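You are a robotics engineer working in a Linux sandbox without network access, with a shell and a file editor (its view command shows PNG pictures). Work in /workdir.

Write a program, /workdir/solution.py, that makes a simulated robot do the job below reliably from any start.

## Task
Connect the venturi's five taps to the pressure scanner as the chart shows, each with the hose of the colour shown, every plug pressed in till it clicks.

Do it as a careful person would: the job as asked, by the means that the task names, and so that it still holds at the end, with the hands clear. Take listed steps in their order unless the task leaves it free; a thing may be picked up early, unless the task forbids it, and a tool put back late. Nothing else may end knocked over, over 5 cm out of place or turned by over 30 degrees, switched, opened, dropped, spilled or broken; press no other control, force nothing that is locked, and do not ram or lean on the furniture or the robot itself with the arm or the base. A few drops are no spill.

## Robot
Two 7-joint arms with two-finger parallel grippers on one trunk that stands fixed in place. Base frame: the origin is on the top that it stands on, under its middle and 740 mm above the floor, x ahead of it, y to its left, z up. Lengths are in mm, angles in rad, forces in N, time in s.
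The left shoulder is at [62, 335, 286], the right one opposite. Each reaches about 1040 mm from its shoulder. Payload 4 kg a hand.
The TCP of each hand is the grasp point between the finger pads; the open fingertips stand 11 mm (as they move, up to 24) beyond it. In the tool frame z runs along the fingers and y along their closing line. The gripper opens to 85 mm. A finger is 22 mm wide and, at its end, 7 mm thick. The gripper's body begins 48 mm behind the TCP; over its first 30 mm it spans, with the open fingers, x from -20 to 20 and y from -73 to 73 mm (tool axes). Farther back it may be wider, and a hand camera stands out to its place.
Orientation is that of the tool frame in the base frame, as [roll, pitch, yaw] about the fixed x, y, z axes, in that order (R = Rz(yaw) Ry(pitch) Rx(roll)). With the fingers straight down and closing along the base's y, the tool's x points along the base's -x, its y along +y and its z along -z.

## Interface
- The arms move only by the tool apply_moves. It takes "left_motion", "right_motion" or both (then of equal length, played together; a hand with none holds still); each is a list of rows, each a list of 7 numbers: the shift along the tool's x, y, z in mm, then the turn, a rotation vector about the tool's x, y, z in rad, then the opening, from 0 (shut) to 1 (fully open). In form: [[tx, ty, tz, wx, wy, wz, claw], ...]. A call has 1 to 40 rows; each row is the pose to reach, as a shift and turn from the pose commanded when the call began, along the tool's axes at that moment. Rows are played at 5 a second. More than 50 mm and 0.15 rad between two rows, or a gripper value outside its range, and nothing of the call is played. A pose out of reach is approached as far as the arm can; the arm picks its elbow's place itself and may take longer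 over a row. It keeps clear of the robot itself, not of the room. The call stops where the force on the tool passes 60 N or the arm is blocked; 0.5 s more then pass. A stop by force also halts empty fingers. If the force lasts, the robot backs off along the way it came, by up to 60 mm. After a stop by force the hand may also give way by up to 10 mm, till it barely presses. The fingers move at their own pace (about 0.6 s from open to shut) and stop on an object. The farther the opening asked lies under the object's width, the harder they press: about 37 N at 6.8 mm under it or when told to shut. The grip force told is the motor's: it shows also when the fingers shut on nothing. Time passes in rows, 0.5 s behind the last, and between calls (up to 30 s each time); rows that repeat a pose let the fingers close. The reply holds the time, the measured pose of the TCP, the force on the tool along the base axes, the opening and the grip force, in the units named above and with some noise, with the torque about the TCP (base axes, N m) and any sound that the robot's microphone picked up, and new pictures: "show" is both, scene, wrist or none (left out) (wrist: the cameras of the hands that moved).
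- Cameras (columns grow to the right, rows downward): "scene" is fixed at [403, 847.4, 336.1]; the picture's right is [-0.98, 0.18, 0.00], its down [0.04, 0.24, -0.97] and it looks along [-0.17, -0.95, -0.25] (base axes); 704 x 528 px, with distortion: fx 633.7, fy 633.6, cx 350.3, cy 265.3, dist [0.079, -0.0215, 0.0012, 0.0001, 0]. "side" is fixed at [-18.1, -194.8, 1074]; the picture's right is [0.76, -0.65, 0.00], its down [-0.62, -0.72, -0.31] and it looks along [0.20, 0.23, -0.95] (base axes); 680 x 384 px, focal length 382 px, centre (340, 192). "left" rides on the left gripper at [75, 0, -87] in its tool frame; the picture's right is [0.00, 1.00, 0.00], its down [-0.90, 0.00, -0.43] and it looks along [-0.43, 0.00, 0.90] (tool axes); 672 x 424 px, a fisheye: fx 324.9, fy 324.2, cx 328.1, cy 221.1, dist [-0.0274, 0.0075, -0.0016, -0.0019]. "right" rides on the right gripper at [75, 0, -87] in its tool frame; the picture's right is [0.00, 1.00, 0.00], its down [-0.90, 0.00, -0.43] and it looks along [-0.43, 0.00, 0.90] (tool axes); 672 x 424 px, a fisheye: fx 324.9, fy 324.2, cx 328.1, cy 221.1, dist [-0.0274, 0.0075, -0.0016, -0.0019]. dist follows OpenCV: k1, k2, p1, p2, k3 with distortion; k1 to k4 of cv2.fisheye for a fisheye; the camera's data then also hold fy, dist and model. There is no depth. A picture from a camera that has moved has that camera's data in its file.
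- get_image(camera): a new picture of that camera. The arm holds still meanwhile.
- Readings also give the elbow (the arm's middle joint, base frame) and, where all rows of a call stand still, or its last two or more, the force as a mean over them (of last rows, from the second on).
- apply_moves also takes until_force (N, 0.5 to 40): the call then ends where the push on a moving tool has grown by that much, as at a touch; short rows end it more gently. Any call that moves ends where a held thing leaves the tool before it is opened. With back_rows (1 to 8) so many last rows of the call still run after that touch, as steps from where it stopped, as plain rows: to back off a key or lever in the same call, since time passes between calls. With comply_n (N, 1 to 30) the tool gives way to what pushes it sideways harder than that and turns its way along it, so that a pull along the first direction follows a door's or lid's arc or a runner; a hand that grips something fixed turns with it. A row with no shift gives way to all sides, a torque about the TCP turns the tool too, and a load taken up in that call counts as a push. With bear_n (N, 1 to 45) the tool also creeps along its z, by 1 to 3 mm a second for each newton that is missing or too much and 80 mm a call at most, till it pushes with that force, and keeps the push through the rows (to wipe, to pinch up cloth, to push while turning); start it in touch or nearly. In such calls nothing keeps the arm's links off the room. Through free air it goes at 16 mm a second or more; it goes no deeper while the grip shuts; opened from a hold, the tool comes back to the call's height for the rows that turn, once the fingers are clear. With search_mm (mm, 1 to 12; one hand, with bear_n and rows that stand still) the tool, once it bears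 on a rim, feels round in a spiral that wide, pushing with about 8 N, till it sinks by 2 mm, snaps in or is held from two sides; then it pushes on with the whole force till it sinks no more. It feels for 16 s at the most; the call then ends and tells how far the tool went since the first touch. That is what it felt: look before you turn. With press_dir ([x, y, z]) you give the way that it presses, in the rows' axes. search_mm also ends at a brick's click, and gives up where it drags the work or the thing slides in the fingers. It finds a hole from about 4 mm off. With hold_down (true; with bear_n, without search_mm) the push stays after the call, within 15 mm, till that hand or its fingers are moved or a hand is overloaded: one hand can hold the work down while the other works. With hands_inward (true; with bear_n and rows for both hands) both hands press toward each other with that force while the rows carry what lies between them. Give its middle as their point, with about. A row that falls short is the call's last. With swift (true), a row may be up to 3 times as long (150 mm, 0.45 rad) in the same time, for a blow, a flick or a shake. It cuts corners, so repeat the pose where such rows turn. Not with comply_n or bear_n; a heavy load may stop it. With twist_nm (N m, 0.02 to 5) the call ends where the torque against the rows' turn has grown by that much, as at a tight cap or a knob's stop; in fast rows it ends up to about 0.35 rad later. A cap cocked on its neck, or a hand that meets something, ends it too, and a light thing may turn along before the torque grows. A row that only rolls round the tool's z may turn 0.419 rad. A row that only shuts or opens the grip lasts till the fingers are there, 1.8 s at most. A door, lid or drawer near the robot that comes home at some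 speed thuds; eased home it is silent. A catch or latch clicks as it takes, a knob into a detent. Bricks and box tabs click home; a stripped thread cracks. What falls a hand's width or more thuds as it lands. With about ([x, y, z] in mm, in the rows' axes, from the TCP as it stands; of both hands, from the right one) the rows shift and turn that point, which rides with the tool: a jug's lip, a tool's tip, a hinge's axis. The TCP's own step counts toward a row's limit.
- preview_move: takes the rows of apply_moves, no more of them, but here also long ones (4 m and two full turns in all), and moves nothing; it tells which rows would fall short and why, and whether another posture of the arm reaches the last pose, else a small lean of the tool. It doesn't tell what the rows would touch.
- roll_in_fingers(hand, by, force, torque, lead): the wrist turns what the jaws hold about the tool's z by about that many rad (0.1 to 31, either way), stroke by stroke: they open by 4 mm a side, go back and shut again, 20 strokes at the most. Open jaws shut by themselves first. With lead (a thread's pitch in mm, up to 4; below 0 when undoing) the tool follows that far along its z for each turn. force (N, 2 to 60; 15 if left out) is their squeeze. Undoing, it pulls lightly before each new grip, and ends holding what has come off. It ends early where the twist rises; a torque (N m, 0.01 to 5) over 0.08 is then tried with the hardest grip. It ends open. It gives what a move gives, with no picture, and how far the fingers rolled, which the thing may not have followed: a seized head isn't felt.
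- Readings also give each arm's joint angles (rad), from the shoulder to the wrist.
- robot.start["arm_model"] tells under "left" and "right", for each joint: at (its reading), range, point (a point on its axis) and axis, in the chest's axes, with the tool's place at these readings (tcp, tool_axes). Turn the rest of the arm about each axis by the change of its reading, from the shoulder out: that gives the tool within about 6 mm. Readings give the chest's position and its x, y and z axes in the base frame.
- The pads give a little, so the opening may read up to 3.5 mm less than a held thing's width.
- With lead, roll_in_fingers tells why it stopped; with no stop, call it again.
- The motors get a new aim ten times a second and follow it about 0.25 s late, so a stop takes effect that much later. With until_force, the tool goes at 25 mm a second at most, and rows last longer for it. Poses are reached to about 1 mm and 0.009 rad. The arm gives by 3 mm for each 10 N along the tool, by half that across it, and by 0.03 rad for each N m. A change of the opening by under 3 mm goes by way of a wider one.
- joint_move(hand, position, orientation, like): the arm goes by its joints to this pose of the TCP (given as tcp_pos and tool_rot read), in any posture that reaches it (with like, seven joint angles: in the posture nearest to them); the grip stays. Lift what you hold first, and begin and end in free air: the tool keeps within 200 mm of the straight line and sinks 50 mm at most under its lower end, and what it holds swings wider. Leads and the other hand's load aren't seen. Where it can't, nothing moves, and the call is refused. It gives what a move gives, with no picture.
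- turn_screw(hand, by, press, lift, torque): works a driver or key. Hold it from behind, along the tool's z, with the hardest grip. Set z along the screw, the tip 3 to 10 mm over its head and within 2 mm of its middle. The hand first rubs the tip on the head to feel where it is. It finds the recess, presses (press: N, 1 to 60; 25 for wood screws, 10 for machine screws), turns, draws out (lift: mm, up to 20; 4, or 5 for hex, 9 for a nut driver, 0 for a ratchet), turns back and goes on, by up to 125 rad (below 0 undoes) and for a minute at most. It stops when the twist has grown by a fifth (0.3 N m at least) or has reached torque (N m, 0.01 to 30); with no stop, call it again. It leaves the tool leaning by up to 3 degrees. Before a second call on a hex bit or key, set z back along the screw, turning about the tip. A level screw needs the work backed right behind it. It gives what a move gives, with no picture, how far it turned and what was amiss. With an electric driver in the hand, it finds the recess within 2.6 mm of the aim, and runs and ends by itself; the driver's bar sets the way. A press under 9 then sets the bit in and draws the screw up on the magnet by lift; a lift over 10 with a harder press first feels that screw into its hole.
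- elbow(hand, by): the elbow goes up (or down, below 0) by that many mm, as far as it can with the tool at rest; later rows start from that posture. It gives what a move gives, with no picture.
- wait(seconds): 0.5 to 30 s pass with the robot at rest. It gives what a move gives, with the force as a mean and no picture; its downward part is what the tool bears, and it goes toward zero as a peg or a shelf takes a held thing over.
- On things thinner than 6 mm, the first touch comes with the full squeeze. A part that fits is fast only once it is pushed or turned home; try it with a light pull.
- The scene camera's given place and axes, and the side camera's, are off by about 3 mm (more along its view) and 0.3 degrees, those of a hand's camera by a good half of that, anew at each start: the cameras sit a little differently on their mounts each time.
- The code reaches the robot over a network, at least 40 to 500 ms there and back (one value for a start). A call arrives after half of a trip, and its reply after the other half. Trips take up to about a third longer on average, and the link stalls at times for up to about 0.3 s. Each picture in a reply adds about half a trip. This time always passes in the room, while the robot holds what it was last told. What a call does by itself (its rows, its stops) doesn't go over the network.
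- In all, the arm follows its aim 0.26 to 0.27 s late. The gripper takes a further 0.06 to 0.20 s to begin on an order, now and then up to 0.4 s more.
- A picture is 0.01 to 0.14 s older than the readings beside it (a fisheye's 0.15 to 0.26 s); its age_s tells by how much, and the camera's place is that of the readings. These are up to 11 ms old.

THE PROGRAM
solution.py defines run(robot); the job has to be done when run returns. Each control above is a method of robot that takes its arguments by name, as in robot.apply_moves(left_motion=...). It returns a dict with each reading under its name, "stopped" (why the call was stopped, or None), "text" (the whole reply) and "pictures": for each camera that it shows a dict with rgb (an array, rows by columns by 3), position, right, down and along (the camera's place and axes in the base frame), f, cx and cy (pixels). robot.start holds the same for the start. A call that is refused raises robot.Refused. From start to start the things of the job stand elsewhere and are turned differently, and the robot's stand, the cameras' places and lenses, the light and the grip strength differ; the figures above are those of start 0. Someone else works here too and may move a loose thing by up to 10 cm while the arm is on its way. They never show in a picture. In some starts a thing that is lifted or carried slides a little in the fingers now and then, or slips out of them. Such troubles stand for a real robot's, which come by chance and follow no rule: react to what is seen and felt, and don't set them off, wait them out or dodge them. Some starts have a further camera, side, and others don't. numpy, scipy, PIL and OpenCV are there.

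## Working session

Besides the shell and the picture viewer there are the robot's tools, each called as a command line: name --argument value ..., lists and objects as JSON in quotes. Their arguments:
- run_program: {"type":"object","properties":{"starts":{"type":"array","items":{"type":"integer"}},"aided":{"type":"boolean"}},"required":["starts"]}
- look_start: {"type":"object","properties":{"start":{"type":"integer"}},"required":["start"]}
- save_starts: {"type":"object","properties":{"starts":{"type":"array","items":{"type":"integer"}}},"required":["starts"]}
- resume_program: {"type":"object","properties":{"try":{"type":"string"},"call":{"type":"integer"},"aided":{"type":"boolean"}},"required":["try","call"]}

Start 0 reads:
clock: 0.0
left_tcp_pos: [541.3, 48.4, 283.0]
left_tool_rot: [3.141, 0.0, 3.142]
left_force: [0.3, -0.1, 0.1]
left_moment: [-0.02, -0.03, 0.0]
left_grip_width: 85.5
left_grasp_force: 0.0
left_joint angles: [0.347, 0.654, -0.377, 1.051, 0.227, 1.475, 2.468]
left_elbow: [299.8, 249.5, 619.8]
right_tcp_pos: [403.2, -480.5, 286.4]
right_tool_rot: [3.142, 0.0, -3.142]
right_force: [0.3, 0.0, 0.8]
right_moment: [-0.03, 0.0, -0.01]
right_grip_width: 85.1
right_grasp_force: 0.1
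right_joint angles: [0.251, 0.222, 0.829, 1.742, -0.173, 1.253, -2.524]
right_elbow: [155.2, -314.7, 693.1]
chest position: [-0.2, -0.0, 285.9]
chest axes: [[1.0, -0.0002, 0.0], [0.0002, 1.0, 0.0], [0.0, 0.0, 1.0]]
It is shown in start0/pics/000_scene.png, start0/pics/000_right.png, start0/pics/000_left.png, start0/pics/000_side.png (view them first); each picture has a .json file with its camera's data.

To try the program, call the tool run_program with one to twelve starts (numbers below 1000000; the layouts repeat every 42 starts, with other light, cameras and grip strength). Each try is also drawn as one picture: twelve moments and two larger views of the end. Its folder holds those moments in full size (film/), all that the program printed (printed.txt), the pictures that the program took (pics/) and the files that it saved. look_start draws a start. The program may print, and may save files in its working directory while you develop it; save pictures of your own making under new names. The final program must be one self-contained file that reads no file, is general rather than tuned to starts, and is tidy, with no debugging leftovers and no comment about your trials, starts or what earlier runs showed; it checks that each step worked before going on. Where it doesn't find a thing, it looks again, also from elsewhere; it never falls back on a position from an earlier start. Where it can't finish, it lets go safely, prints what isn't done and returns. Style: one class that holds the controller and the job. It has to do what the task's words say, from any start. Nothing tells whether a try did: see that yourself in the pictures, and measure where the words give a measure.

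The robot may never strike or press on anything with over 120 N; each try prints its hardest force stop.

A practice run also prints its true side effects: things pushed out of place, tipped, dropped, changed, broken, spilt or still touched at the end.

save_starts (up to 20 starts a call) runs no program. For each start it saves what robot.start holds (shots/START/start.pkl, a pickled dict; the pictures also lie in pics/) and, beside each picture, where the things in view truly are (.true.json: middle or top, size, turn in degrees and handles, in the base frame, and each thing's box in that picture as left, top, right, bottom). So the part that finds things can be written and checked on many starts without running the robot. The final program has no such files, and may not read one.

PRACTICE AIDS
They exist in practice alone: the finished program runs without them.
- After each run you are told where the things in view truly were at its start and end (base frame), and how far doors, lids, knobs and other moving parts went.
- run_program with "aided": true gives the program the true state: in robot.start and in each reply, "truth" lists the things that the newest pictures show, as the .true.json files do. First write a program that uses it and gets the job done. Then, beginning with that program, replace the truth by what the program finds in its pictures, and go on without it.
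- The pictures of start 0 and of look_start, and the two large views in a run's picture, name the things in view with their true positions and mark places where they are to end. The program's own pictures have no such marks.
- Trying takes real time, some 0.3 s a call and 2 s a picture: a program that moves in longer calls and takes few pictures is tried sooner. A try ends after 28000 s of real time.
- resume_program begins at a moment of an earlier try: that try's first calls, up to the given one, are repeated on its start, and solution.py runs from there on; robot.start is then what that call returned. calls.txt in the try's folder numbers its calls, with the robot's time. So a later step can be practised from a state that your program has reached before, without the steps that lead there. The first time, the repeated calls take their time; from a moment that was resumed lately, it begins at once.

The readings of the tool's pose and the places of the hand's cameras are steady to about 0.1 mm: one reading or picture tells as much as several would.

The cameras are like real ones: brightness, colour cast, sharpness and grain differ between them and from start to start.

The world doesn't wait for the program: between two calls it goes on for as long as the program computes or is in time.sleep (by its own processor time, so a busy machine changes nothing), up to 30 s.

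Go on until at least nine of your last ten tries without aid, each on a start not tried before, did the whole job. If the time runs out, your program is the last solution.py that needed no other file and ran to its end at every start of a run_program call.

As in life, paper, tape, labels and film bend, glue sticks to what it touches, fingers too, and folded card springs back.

```bash
cd /workdir; ls -laR . | head -50; cat start0/pics/*.json; nproc; free -g; python3 -c "import cv2, scipy, numpy; print(cv2.__version__, scipy.__version__, numpy.__version__)"
```

```text
.:
total 16
drwxr-xr-x  4 agent agent 4096 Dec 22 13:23 .
drwxr-xr-x 22 root  root  4096 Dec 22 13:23 ..
drwxr-xr-x  2 agent agent 4096 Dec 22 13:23 pics
drwxr-xr-x  3 agent agent 4096 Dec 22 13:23 start0

./pics:
total 8
drwxr-xr-x 2 agent agent 4096 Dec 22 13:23 .
drwxr-xr-x 4 agent agent 4096 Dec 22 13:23 ..

./start0:
total 12
drwxr-xr-x 3 agent agent 4096 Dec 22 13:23 .
drwxr-xr-x 4 agent agent 4096 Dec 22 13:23 ..
drwxr-xr-x 2 agent agent 4096 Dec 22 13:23 pics

./start0/pics:
total 1664
drwxr-xr-x 2 agent agent   4096 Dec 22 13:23 .
drwxr-xr-x 3 agent agent   4096 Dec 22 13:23 ..
-rw-r--r-- 1 agent agent    270 Jan  1  1970 000_left.json
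-rw-r--r-- 1 agent agent 391480 Jan  1  1970 000_left.png
-rw-r--r-- 1 agent agent    271 Jan  1  1970 000_right.json
-rw-r--r-- 1 agent agent 367204 Jan  1  1970 000_right.png
-rw-r--r-- 1 agent agent    271 Jan  1  1970 000_scene.json
-rw-r--r-- 1 agent agent 509949 Jan  1  1970 000_scene.png
-rw-r--r-- 1 agent agent    197 Jan  1  1970 000_side.json
-rw-r--r-- 1 agent agent 405379 Jan  1  1970 000_side.png
{"position": [467.2, 48.5, 370.4], "right": [0.0013, 1.0, 0.0003], "down": [0.9026, -0.0014, 0.4305], "along": [0.4305, -0.0003, -0.9026], "f": 324.9, "cx": 328.1, "cy": 221.1, "fy": 324.2, "dist": [-0.0274, 0.0075, -0.0016, -0.0019], "model": "fisheye", "age_s": 0.175}{"position": [328.4, -480.0, 373.2], "right": [0.0013, 1.0, 0.0012], "down": [0.9026, -0.0016, 0.4305], "along": [0.4305, 0.0005, -0.9026], "f": 324.9, "cx": 328.1, "cy": 221.1, "fy": 324.2, "dist": [-0.0274, 0.0075, -0.0016, -0.0019], "model": "fisheye", "age_s": 0.247}{"position": [403.0, 847.4, 336.1], "right": [-0.9841, 0.1774, 0.0], "down": [0.044, 0.2438, -0.9688], "along": [-0.1719, -0.9535, -0.2478], "f": 633.7, "cx": 350.3, "cy": 265.3, "fy": 633.6, "dist": [0.079, -0.0215, 0.0012, 0.0001, 0], "model": "radial", "age_s": 0.129}{"position": [-18.1, -194.8, 1074.0], "right": [0.7559, -0.6546, 0.0], "down": [-0.6225, -0.7188, -0.3094], "along": [0.2026, 0.2339, -0.9509], "f": 381.7, "cx": 340.0, "cy": 192.0, "age_s": 0.129}2
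               total        used        free      shared  buff/cache   available
Mem:               3           0           3           0           0           3
Swap:              0           0           0
4.12.0 1.16.1 2.3.5
```

View /workdir/start0/pics/000_scene.png

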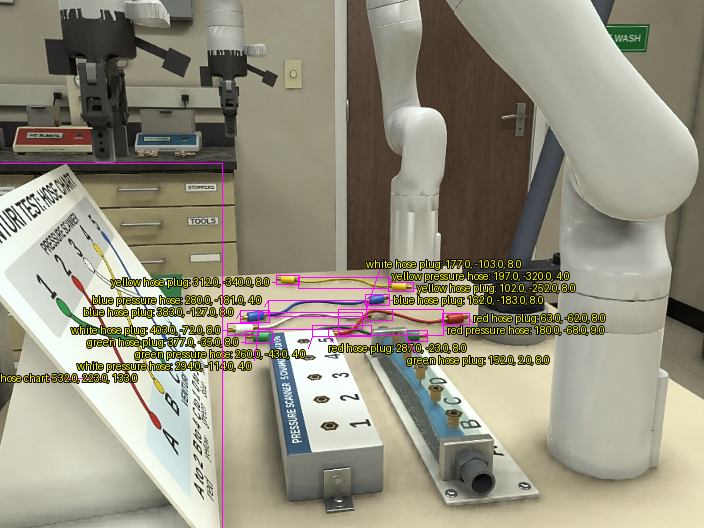

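View /workdir/start0/pics/000_right.png

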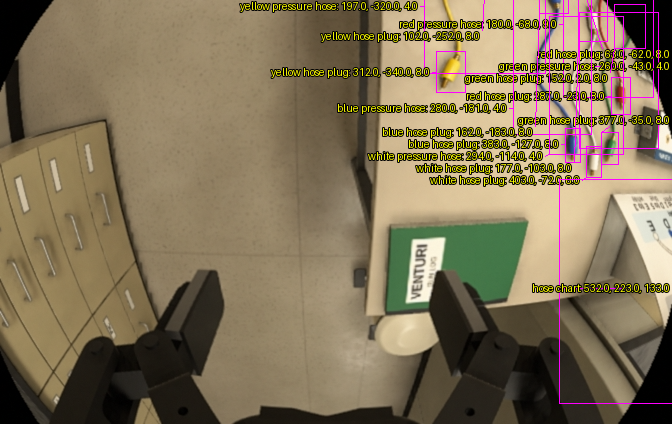

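View /workdir/start0/pics/000_left.png

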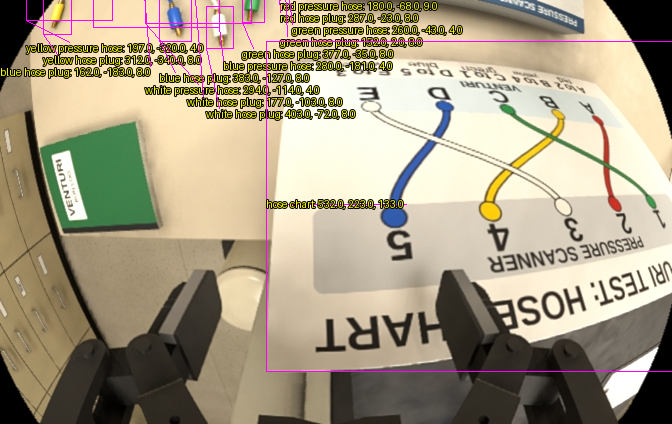

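View /workdir/start0/pics/000_side.png

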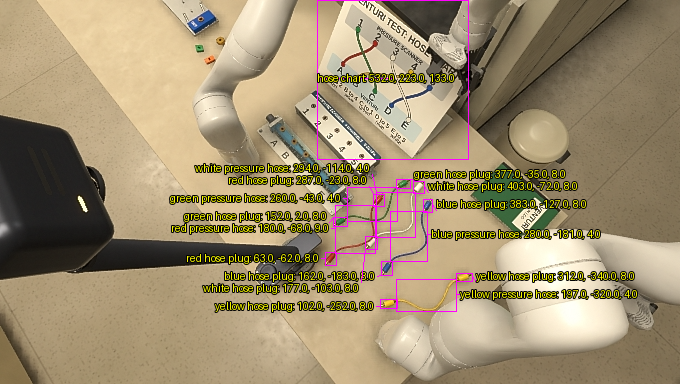

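save_starts --starts '[0,1,2,3,4,5,6,7,8,9,10,11,12,13,14,15,16,17,18,19]'

```text
shots/0: start.pkl, pics/000_scene.true.json, pics/000_right.true.json, pics/000_left.true.json, pics/000_side.true.json
shots/1: start.pkl, pics/000_scene.true.json, pics/000_right.true.json, pics/000_left.true.json, pics/000_side.true.json
shots/2: start.pkl, pics/000_scene.true.json, pics/000_right.true.json, pics/000_left.true.json, pics/000_side.true.json
shots/3: start.pkl, pics/000_scene.true.json, pics/000_right.true.json, pics/000_left.true.json, pics/000_side.true.json
shots/4: start.pkl, pics/000_scene.true.json, pics/000_right.true.json, pics/000_left.true.json, pics/000_side.true.json
shots/5: start.pkl, pics/000_scene.true.json, pics/000_right.true.json, pics/000_left.true.json, pics/000_side.true.json
shots/6: start.pkl, pics/000_scene.true.json, pics/000_right.true.json, pics/000_left.true.json, pics/000_side.true.json
shots/7: start.pkl, pics/000_scene.true.json, pics/000_right.true.json, pics/000_left.true.json, pics/000_side.true.json
shots/8: start.pkl, pics/000_scene.true.json, pics/000_right.true.json, pics/000_left.true.json, pics/000_side.true.json
shots/9: start.pkl, pics/000_scene.true.json, pics/000_right.true.json, pics/000_left.true.json, pics/000_side.true.json
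shots/10: start.pkl, pics/000_scene.true.json, pics/000_right.true.json, pics/000_left.true.json, pics/000_side.true.json
shots/11: start.pkl, pics/000_scene.true.json, pics/000_right.true.json, pics/000_left.true.json, pics/000_side.true.json
shots/12: start.pkl, pics/000_scene.true.json, pics/000_right.true.json, pics/000_left.true.json, pics/000_side.true.json
shots/13: start.pkl, pics/000_scene.true.json, pics/000_right.true.json, pics/000_left.true.json, pics/000_side.true.json
shots/14: start.pkl, pics/000_scene.true.json, pics/000_right.true.json, pics/000_left.true.json, pics/000_side.true.json
shots/15: start.pkl, pics/000_scene.true.json, pics/000_right.true.json, pics/000_left.true.json, pics/000_side.true.json
shots/16: start.pkl, pics/000_scene.true.json, pics/000_right.true.json, pics/000_left.true.json, pics/000_side.true.json
shots/17: start.pkl, pics/000_scene.true.json, pics/000_right.true.json, pics/000_left.true.json, pics/000_side.true.json
shots/18: start.pkl, pics/000_scene.true.json, pics/000_right.true.json, pics/000_left.true.json, pics/000_side.true.json
shots/19: start.pkl, pics/000_scene.true.json, pics/000_right.true.json, pics/000_left.true.json, pics/000_side.true.json
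```

```bash
cd /workdir; ls shots/0 shots/0/pics; cat shots/0/pics/000_side.true.json; echo; python3 -c "
import pickle
d=pickle.load(open('shots/0/start.pkl','rb'))
for k,v in d.items():
    if k!='pictures': print(k,':',v)
for k,v in d['pictures'].items():
    print(k,{a:(b if a!='rgb' else b.shape) for a,b in v.items()})
"; pip list 2>/dev/null; which gcc g++ cc
```

```text
shots/0:
pics
start.pkl

shots/0/pics:
000_left.json
000_left.png
000_left.true.json
000_right.json
000_right.png
000_right.true.json
000_scene.json
000_scene.png
000_scene.true.json
000_side.json
000_side.png
000_side.true.json
{"time_s": 0.0, "things": [{"name": "red pressure hose", "centre": [180.0, -68.0, 9.0], "corners": [[262.0, -27.0, 8.0], [262.0, -27.0, 8.0], [88.0, -57.0, 8.0], [88.0, -57.0, 8.0]], "top_z": 17.0, "box": [335, 205, 375, 253]}, {"name": "red hose plug", "centre": [63.0, -62.0, 8.0], "size": [16.0, 16.0, 38.0], "yaw": -80.0, "tilt": 90, "foot_top_z": [0.0, 16.0], "box": [325, 252, 336, 265]}, {"name": "red hose plug", "centre": [287.0, -23.0, 8.0], "size": [16.0, 16.0, 38.0], "yaw": -80.0, "tilt": 90, "foot_top_z": [0.0, 16.0], "box": [373, 194, 384, 206]}, {"name": "yellow pressure hose", "centre": [197.0, -320.0, 4.0], "corners": [[288.0, -330.0, 8.0], [126.0, -262.0, 8.0], [126.0, -262.0, 8.0], [288.0, -330.0, 8.0]], "top_z": 8.0, "box": [396, 279, 456, 311]}, {"name": "yellow hose plug", "centre": [102.0, -252.0, 8.0], "size": [16.0, 16.0, 38.0], "yaw": -113.0, "tilt": 90, "foot_top_z": [0.0, 16.0], "box": [380, 299, 397, 308]}, {"name": "yellow hose plug", "centre": [312.0, -340.0, 8.0], "size": [16.0, 16.0, 38.0], "yaw": -113.0, "tilt": 90, "foot_top_z": [0.0, 16.0], "box": [456, 273, 472, 281]}, {"name": "green pressure hose", "centre": [260.0, -43.0, 4.0], "corners":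 [[351.0, -31.0, 8.0], [178.0, -2.0, 8.0], [178.0, -2.0, 8.0], [351.0, -31.0, 8.0]], "top_z": 8.0, "box": [347, 187, 397, 221]}, {"name": "green hose plug", "centre": [152.0, 2.0, 8.0], "size": [16.0, 16.0, 38.0], "yaw": -99.0, "tilt": 90, "foot_top_z": [0.0, 16.0], "box": [333, 217, 347, 226]}, {"name": "green hose plug", "centre": [377.0, -35.0, 8.0], "size": [16.0, 16.0, 38.0], "yaw": -99.0, "tilt": 90, "foot_top_z": [0.0, 16.0], "box": [396, 179, 410, 188]}, {"name": "blue pressure hose", "centre": [280.0, -181.0, 4.0], "corners": [[358.0, -134.0, 8.0], [358.0, -134.0, 8.0], [188.0, -177.0, 8.0], [188.0, -177.0, 8.0]], "top_z": 8.0, "box": [390, 211, 427, 261]}, {"name": "blue hose plug", "centre": [162.0, -183.0, 8.0], "size": [16.0, 16.0, 38.0], "yaw": -76.0, "tilt": 90, "foot_top_z": [0.0, 16.0], "box": [381, 261, 392, 275]}, {"name": "blue hose plug", "centre": [383.0, -127.0, 8.0], "size": [16.0, 16.0, 38.0], "yaw": -76.0, "tilt": 90, "foot_top_z": [0.0, 16.0], "box": [423, 199, 432, 212]}, {"name": "white pressure hose", "centre": [294.0, -114.0, 4.0], "corners": [[377.0, -75.0, 8.0], [377.0, -75.0, 8.0], [203.0, -99.0, 8.0], [203.0, -99.0, 8.0]], "top_z": 8.0, "box": [376, 192, 415, 237]}, {"name": "white hose plug", "centre": [177.0, -103.0, 8.0], "size": [16.0, 16.0, 38.0], "yaw": -82.0, "tilt": 90, "foot_top_z": [0.0, 16.0], "box": [365, 236, 377, 249]}, {"name": "white hose plug", "centre": [403.0, -72.0, 8.0], "size": [16.0, 16.0, 38.0], "yaw": -82.0, "tilt": 90, "foot_top_z": [0.0, 16.0], "box": [413, 181, 424, 193]}, {"name": "hose chart", "centre": [532.0, 223.0, 133.0], "size": [420.0, 193.0, 265.0], "yaw": -86.0, "tilt": 0, "foot_top_z": [0.0, 265.0], "box": [317, 0, 468, 159]}]}
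stopped : None
text : clock: 0.0
left_tcp_pos: [541.3, 48.4, 283.0]
left_tool_rot: [3.141, 0.0, 3.142]
left_force: [0.3, -0.1, 0.1]
left_moment: [-0.02, -0.03, 0.0]
left_grip_width: 85.5
left_grasp_force: 0.0
left_joint angles: [0.347, 0.654, -0.377, 1.051, 0.227, 1.475, 2.468]
left_elbow: [299.8, 249.5, 619.8]
right_tcp_pos: [403.2, -480.5, 286.4]
right_tool_rot: [3.142, 0.0, -3.142]
right_force: [0.3, 0.0, 0.8]
right_moment: [-0.03, 0.0, -0.01]
right_grip_width: 85.1
right_grasp_force: 0.1
right_joint angles: [0.251, 0.222, 0.829, 1.742, -0.173, 1.253, -2.524]
right_elbow: [155.2, -314.7, 693.1]
chest position: [-0.2, -0.0, 285.9]
chest axes: [[1.0, -0.0002, 0.0], [0.0002, 1.0, 0.0], [0.0, 0.0, 1.0]]
clock : 0.0
left_tcp_pos : [541.3, 48.4, 283.0]
left_tool_rot : [3.141, 0.0, 3.142]
left_force : [0.3, -0.1, 0.1]
left_moment : [-0.02, -0.03, 0.0]
left_grip_width : 85.5
left_grasp_force : 0.0
left_joint angles : [0.347, 0.654, -0.377, 1.051, 0.227, 1.475, 2.468]
left_elbow : [299.8, 249.5, 619.8]
right_tcp_pos : [403.2, -480.5, 286.4]
right_tool_rot : [3.142, 0.0, -3.142]
right_force : [0.3, 0.0, 0.8]
right_moment : [-0.03, 0.0, -0.01]
right_grip_width : 85.1
right_grasp_force : 0.1
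right_joint angles : [0.251, 0.222, 0.829, 1.742, -0.173, 1.253, -2.524]
right_elbow : [155.2, -314.7, 693.1]
chest position : [-0.2, -0.0, 285.9]
chest axes : [[1.0, -0.0002, 0.0], [0.0002, 1.0, 0.0], [0.0, 0.0, 1.0]]
arm_model : {'left': {'at': [0.34732, 0.6538, -0.37751, 1.05086, 0.22724, 1.47428, 2.4672], 'range': [[-3.05433, 3.05433], [-2.19911, 2.19911], [-3.05433, 3.05433], [0.03491, 2.53073], [-3.05433, 3.05433], [-2.04204, 2.04204], [-3.05433, 3.05433]], 'point': [[60.0, 330.0, -128.3], [61.8, 335.1, 0.0], [184.3, 297.5, 167.0], [300.9, 249.0, 335.5], [459.1, 114.5, 316.8], [541.3, 48.5, 306.6], [541.3, 48.4, 139.2]], 'axis': [[0.0, 0.0, -1.0], [0.3404, 0.9403, 0.0], [0.5719, -0.207, 0.7938], [0.5915, 0.7745, -0.2242], [0.7774, -0.6216, -0.0963], [0.6245, 0.781, 0.0], [0.0001, -0.0001, -1.0]], 'slides': [False, False, False, False, False, False, False], 'tcp': [541.3, 48.4, -2.9], 'tool_axes': [[-1.0, 0.0001, -0.0001], [0.0001, 1.0, -0.0001], [0.0001, -0.0001, -1.0]]}, 'right': {'at': [0.25185, 0.22235, 0.82851, 1.74149, -0.17261, 1.25297, -2.52322], 'range': [[-3.05433, 3.05433], [-2.19911, 2.19911], [-3.05433, 3.05433], [0.03491, 2.53073], [-3.05433, 3.05433], [-2.04204, 2.04204], [-3.05433, 3.05433]], 'point': [[60.0, -330.0, -128.3], [61.3, -335.2, 0.0], [107.9, -329.8, 205.2], [156.2, -312.9, 409.4], [320.9, -422.4, 343.2], [402.9, -480.6, 310.1], [403.1, -480.3, 142.6]], 'axis': [[0.0, 0.0, 1.0], [-0.2492, 0.9684, 0.0], [-0.2136, -0.055, -0.9754], [0.5276, 0.8338, -0.1625], [-0.7739, 0.5507, 0.3127], [0.5799, 0.8147, 0.0006], [-0.0002, -0.0006, 1.0]], 'slides': [False, False, False, False, False, False, False], 'tcp': [403.1, -480.3, 0.6], 'tool_axes': [[-1.0, 0.0002, -0.0002], [0.0002, 1.0, 0.0006], [0.0002, 0.0006, -1.0]]}}
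scene {'position': array([403. , 847.4, 336.1]), 'right': array([-0.9841,  0.1774,  0.    ]), 'down': array([ 0.044 ,  0.2438, -0.9688]), 'along': array([-0.1719, -0.9535, -0.2478]), 'f': 633.7, 'cx': 350.3, 'cy': 265.3, 'fy': 633.6, 'dist': array([ 0.079 , -0.0215,  0.0012,  0.0001,  0.    ]), 'model': 'radial', 'age_s': 0.129, 'rgb': (528, 704, 3)}
right {'position': array([ 328.4, -480. ,  373.2]), 'right': array([0.0013, 1.    , 0.0012]), 'down': array([ 0.9026, -0.0016,  0.4305]), 'along': array([ 4.305e-01,  5.000e-04, -9.026e-01]), 'f': 324.9, 'cx': 328.1, 'cy': 221.1, 'fy': 324.2, 'dist': array([-0.0274,  0.0075, -0.0016, -0.0019]), 'model': 'fisheye', 'age_s': 0.247, 'rgb': (424, 672, 3)}
left {'position': array([467.2,  48.5, 370.4]), 'right': array([1.3e-03, 1.0e+00, 3.0e-04]), 'down': array([ 0.9026, -0.0014,  0.4305]), 'along': array([ 4.305e-01, -3.000e-04, -9.026e-01]), 'f': 324.9, 'cx': 328.1, 'cy': 221.1, 'fy': 324.2, 'dist': array([-0.0274,  0.0075, -0.0016, -0.0019]), 'model': 'fisheye', 'age_s': 0.175, 'rgb': (424, 672, 3)}
side {'position': array([ -18.1, -194.8, 1074. ]), 'right': array([ 0.7559, -0.6546,  0.    ]), 'down': array([-0.6225, -0.7188, -0.3094]), 'along': array([ 0.2026,  0.2339, -0.9509]), 'f': 381.7, 'cx': 340.0, 'cy': 192.0, 'age_s': 0.129, 'rgb': (384, 680, 3)}which: no gcc in (/usr/local/sbin:/usr/local/bin:/usr/sbin:/usr/bin:/sbin:/bin)
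which: no g++ in (/usr/local/sbin:/usr/local/bin:/usr/sbin:/usr/bin:/sbin:/bin)
which: no cc in (/usr/local/sbin:/usr/local/bin:/usr/sbin:/usr/bin:/sbin:/bin)
```

save_starts --starts '[20,21,22,23,24,25,26,27]'

```text
shots/20: start.pkl, pics/000_scene.true.json, pics/000_right.true.json, pics/000_left.true.json, pics/000_side.true.json
shots/21: start.pkl, pics/000_scene.true.json, pics/000_right.true.json, pics/000_left.true.json, pics/000_side.true.json
shots/22: start.pkl, pics/000_scene.true.json, pics/000_right.true.json, pics/000_left.true.json, pics/000_side.true.json
shots/23: start.pkl, pics/000_scene.true.json, pics/000_right.true.json, pics/000_left.true.json, pics/000_side.true.json
shots/24: start.pkl, pics/000_scene.true.json, pics/000_right.true.json, pics/000_left.true.json, pics/000_side.true.json
shots/25: start.pkl, pics/000_scene.true.json, pics/000_right.true.json, pics/000_left.true.json, pics/000_side.true.json
shots/26: start.pkl, pics/000_scene.true.json, pics/000_right.true.json, pics/000_left.true.json, pics/000_side.true.json
shots/27: start.pkl, pics/000_scene.true.json, pics/000_right.true.json, pics/000_left.true.json, pics/000_side.true.json
```

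```bash
cd /workdir; mkdir -p tmp; cat > mont.py <<'E'
import numpy as np, cv2
def mont(ims, cols, w=None, labels=None):
    ims=[i for i in ims]
    if w is None: w=max(i.shape[1] for i in ims)
    ims=[cv2.resize(i,(w,int(i.shape[0]*w/i.shape[1])),interpolation=cv2.INTER_AREA if w<i.shape[1] else cv2.INTER_CUBIC) for i in ims]
    h=max(i.shape[0] for i in ims)
    rows=(len(ims)+cols-1)//cols
    M=np.zeros((rows*h,cols*w,3),np.uint8)
    for k,i in enumerate(ims):
        if i.ndim==2: i=np.dstack([i]*3)
        i=i.copy()
        if labels: cv2.putText(i,str(labels[k]),(3,16),0,0.55,(255,0,255),2)
        M[k//cols*h:k//cols*h+i.shape[0],k%cols*w:k%cols*w+w]=i
    return M
def save(p,rgb): cv2.imwrite(p,rgb[...,::-1] if rgb.ndim==3 else rgb)
E
python3 -c "
import pickle,json
from mont import *
S=[pickle.load(open(f'shots/{i}/start.pkl','rb')) for i in range(20)]
save('tmp/a.png',mont([s['pictures']['scene']['rgb'] for s in S[:12]],3,600,list(range(12))))
ks=[i for i in range(20) if 'side' in S[i]['pictures']]
print(ks)
save('tmp/b.png',mont([S[i]['pictures']['side']['rgb'] for i in ks[:12]],3,640,ks))
for i,s in enumerate(S):
    T={}
    for c in s['pictures']:
        for t in json.load(open(f'shots/{i}/pics/000_{c}.true.json'))['things']:
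            T[t['name']]=t
    print(i,s['left_tcp_pos'],s['right_tcp_pos'],s['chest position'],s['pictures']['scene']['position'],s['pictures'].get('side',{}).get('position'),[(k,v['centre'],v.get('yaw'),v.get('size')) for k,v in T.items() if 'plug' not in k and 'pressure hose' not in k], s['pictures']['left']['f'], s['pictures']['left']['rgb'].shape)
"
```

```text
[0, 1, 2, 3, 4, 5, 6, 7, 8, 9, 10, 11, 12, 13, 14, 15, 16, 17, 18, 19]
0 [541.3, 48.4, 283.0] [403.2, -480.5, 286.4] [-0.2, -0.0, 285.9] [403.  847.4 336.1] [ -18.1 -194.8 1074. ] [('hose chart', [532.0, 223.0, 133.0], -86.0, [420.0, 193.0, 265.0])] 324.9 (424, 672, 3)
1 [535.1, -94.8, 268.0] [415.9, -469.5, 343.9] [0.2, -0.1, 285.8] [613.2 670.4 459.4] [-325.  1148.9 1070.1] [('hose chart', [564.0, 106.0, 133.0], -92.0, [420.0, 193.0, 265.0])] 324.9 (424, 672, 3)
2 [459.3, 19.3, 365.0] [453.8, -368.8, 277.1] [-0.0, -0.1, 285.7] [-11.9 859.4 429.5] [648.3 769.3 490.2] [('venturi logbook', [628.0, -290.0, 7.0], -177.0, [150.0, 210.0, 14.0])] 324.9 (424, 672, 3)
3 [537.7, 79.3, 302.8] [493.9, -542.7, 281.1] [0.0, -0.1, 286.0] [300.3 825.3 556.7] [-330.4 -873.4 1067.6] [('hose chart', [594.0, 228.0, 133.0], -91.0, [420.0, 193.0, 265.0])] 324.9 (424, 672, 3)
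4 [455.7, -62.8, 365.0] [415.7, -545.8, 350.7] [0.0, 0.2, 285.6] [154.6 825.7 550.2] [884.7 348.5 812.5] [('hose chart', [551.0, 233.0, 133.0], -95.0, [420.0, 193.0, 265.0])] 324.9 (424, 672, 3)
5 [456.8, -52.1, 365.0] [440.4, -464.0, 351.0] [-0.1, 0.0, 285.7] [969.5 251.9 655.1] [ -789.7 -1093.5  1050.5] [('hose chart', [553.0, 193.0, 133.0], -89.0, [420.0, 193.0, 265.0])] 324.9 (424, 672, 3)
6 [459.0, -26.7, 364.8] [460.1, -454.2, 348.8] [-0.1, -0.1, 285.6] [121.8 860.4 501.3] [ 892.  -356.9  792.2] [('hose chart', [509.0, 222.0, 133.0], -97.0, [420.0, 193.0, 265.0])] 324.9 (424, 672, 3)
7 [458.6, -35.1, 365.0] [423.9, -509.2, 307.3] [0.0, 0.1, 285.8] [ 67.2 835.4 488. ] [517.2 402.3 971.1] [('hose chart', [487.0, 237.0, 133.0], -92.0, [420.0, 193.0, 265.0])] 324.9 (424, 672, 3)
8 [458.5, -35.8, 365.0] [513.7, -529.8, 259.6] [0.1, -0.1, 285.7] [364.3 889.1 390.2] [ -59.2 -133.2 1137.9] [('venturi logbook', [578.0, -290.0, 7.0], -177.0, [150.0, 210.0, 14.0])] 324.9 (424, 672, 3)
9 [455.9, -59.9, 365.0] [388.3, -501.5, 352.1] [-0.1, -0.0, 286.0] [183.6 866.4 337. ] [505.6 539.6 873.2] [('hose chart', [563.0, 198.0, 133.0], -94.0, [420.0, 193.0, 265.0])] 324.9 (424, 672, 3)
10 [459.7, 7.1, 365.0] [415.2, -350.9, 334.3] [0.0, 0.1, 285.7] [806.  544.8 503. ] [-132.4 -397.4  907.7] [('hose chart', [542.0, 166.0, 133.0], -90.0, [420.0, 193.0, 265.0])] 324.9 (424, 672, 3)
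11 [457.2, -48.6, 364.9] [372.1, -499.0, 350.1] [-0.1, 0.0, 285.7] [636.4 682.7 460.6] [ -13.3  -89.  1062.6] [('hose chart', [560.0, 116.0, 133.0], -98.0, [420.0, 193.0, 265.0])] 324.9 (424, 672, 3)
12 [541.6, 46.6, 292.2] [478.8, -402.5, 359.8] [0.0, -0.1, 285.9] [ 34.1 831.2 392.3] [697.5 703.4 476.5] [('hose chart', [537.0, 98.0, 133.0], -91.0, [420.0, 193.0, 265.0])] 324.9 (424, 672, 3)
13 [543.6, 2.6, 280.2] [435.9, -512.0, 288.1] [-0.1, -0.0, 285.8] [316.9 812.3 494.9] [-283.2 1165.1 1196.8] [('hose chart', [559.0, 220.0, 133.0], -85.0, [420.0, 193.0, 265.0])] 324.9 (424, 672, 3)
14 [458.3, 34.2, 365.0] [475.8, -459.5, 343.4] [0.0, 0.1, 285.8] [ 45.1 897.3 327.4] [379.8 526.2 959.1] [('hose chart', [544.0, 252.0, 133.0], -89.0, [420.0, 193.0, 265.0])] 324.9 (424, 672, 3)
15 [459.8, -9.1, 364.9] [513.0, -502.8, 310.4] [-0.1, -0.1, 285.7] [670.5 727.9 550. ] [-38.8 859.3 353. ] [('hose chart', [497.0, 228.0, 133.0], -83.0, [420.0, 193.0, 265.0])] 324.9 (424, 672, 3)
16 [459.9, 1.7, 364.9] [475.2, -522.1, 261.2] [-0.0, -0.1, 285.7] [221.9 723.  538.7] [  11.2  -35.9 1070.3] [('hose chart', [578.0, 82.0, 133.0], -88.0, [420.0, 193.0, 265.0])] 324.9 (424, 672, 3)
17 [459.6, 13.1, 365.1] [423.8, -446.0, 361.3] [0.1, 0.1, 285.8] [-42.6 926.6 384.8] [719.4 697.5 654.8] [('hose chart', [491.0, 315.0, 133.0], -86.0, [420.0, 193.0, 265.0])] 324.9 (424, 672, 3)
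18 [454.7, -68.3, 365.2] [374.8, -554.4, 364.9] [-0.1, 0.2, 285.8] [824.2 410.  731.8] [ -60.7 -173.7 1088.7] [('hose chart', [587.0, 150.0, 133.0], -88.0, [420.0, 193.0, 265.0])] 324.9 (424, 672, 3)
19 [455.4, -61.8, 364.8] [427.4, -482.2, 311.1] [-0.1, 0.0, 285.9] [329.2 776.4 451.1] [ -54.1 -157.2 1062.2] [('hose chart', [558.0, 134.0, 133.0], -91.0, [420.0, 193.0, 265.0])] 324.9 (424, 672, 3)
```

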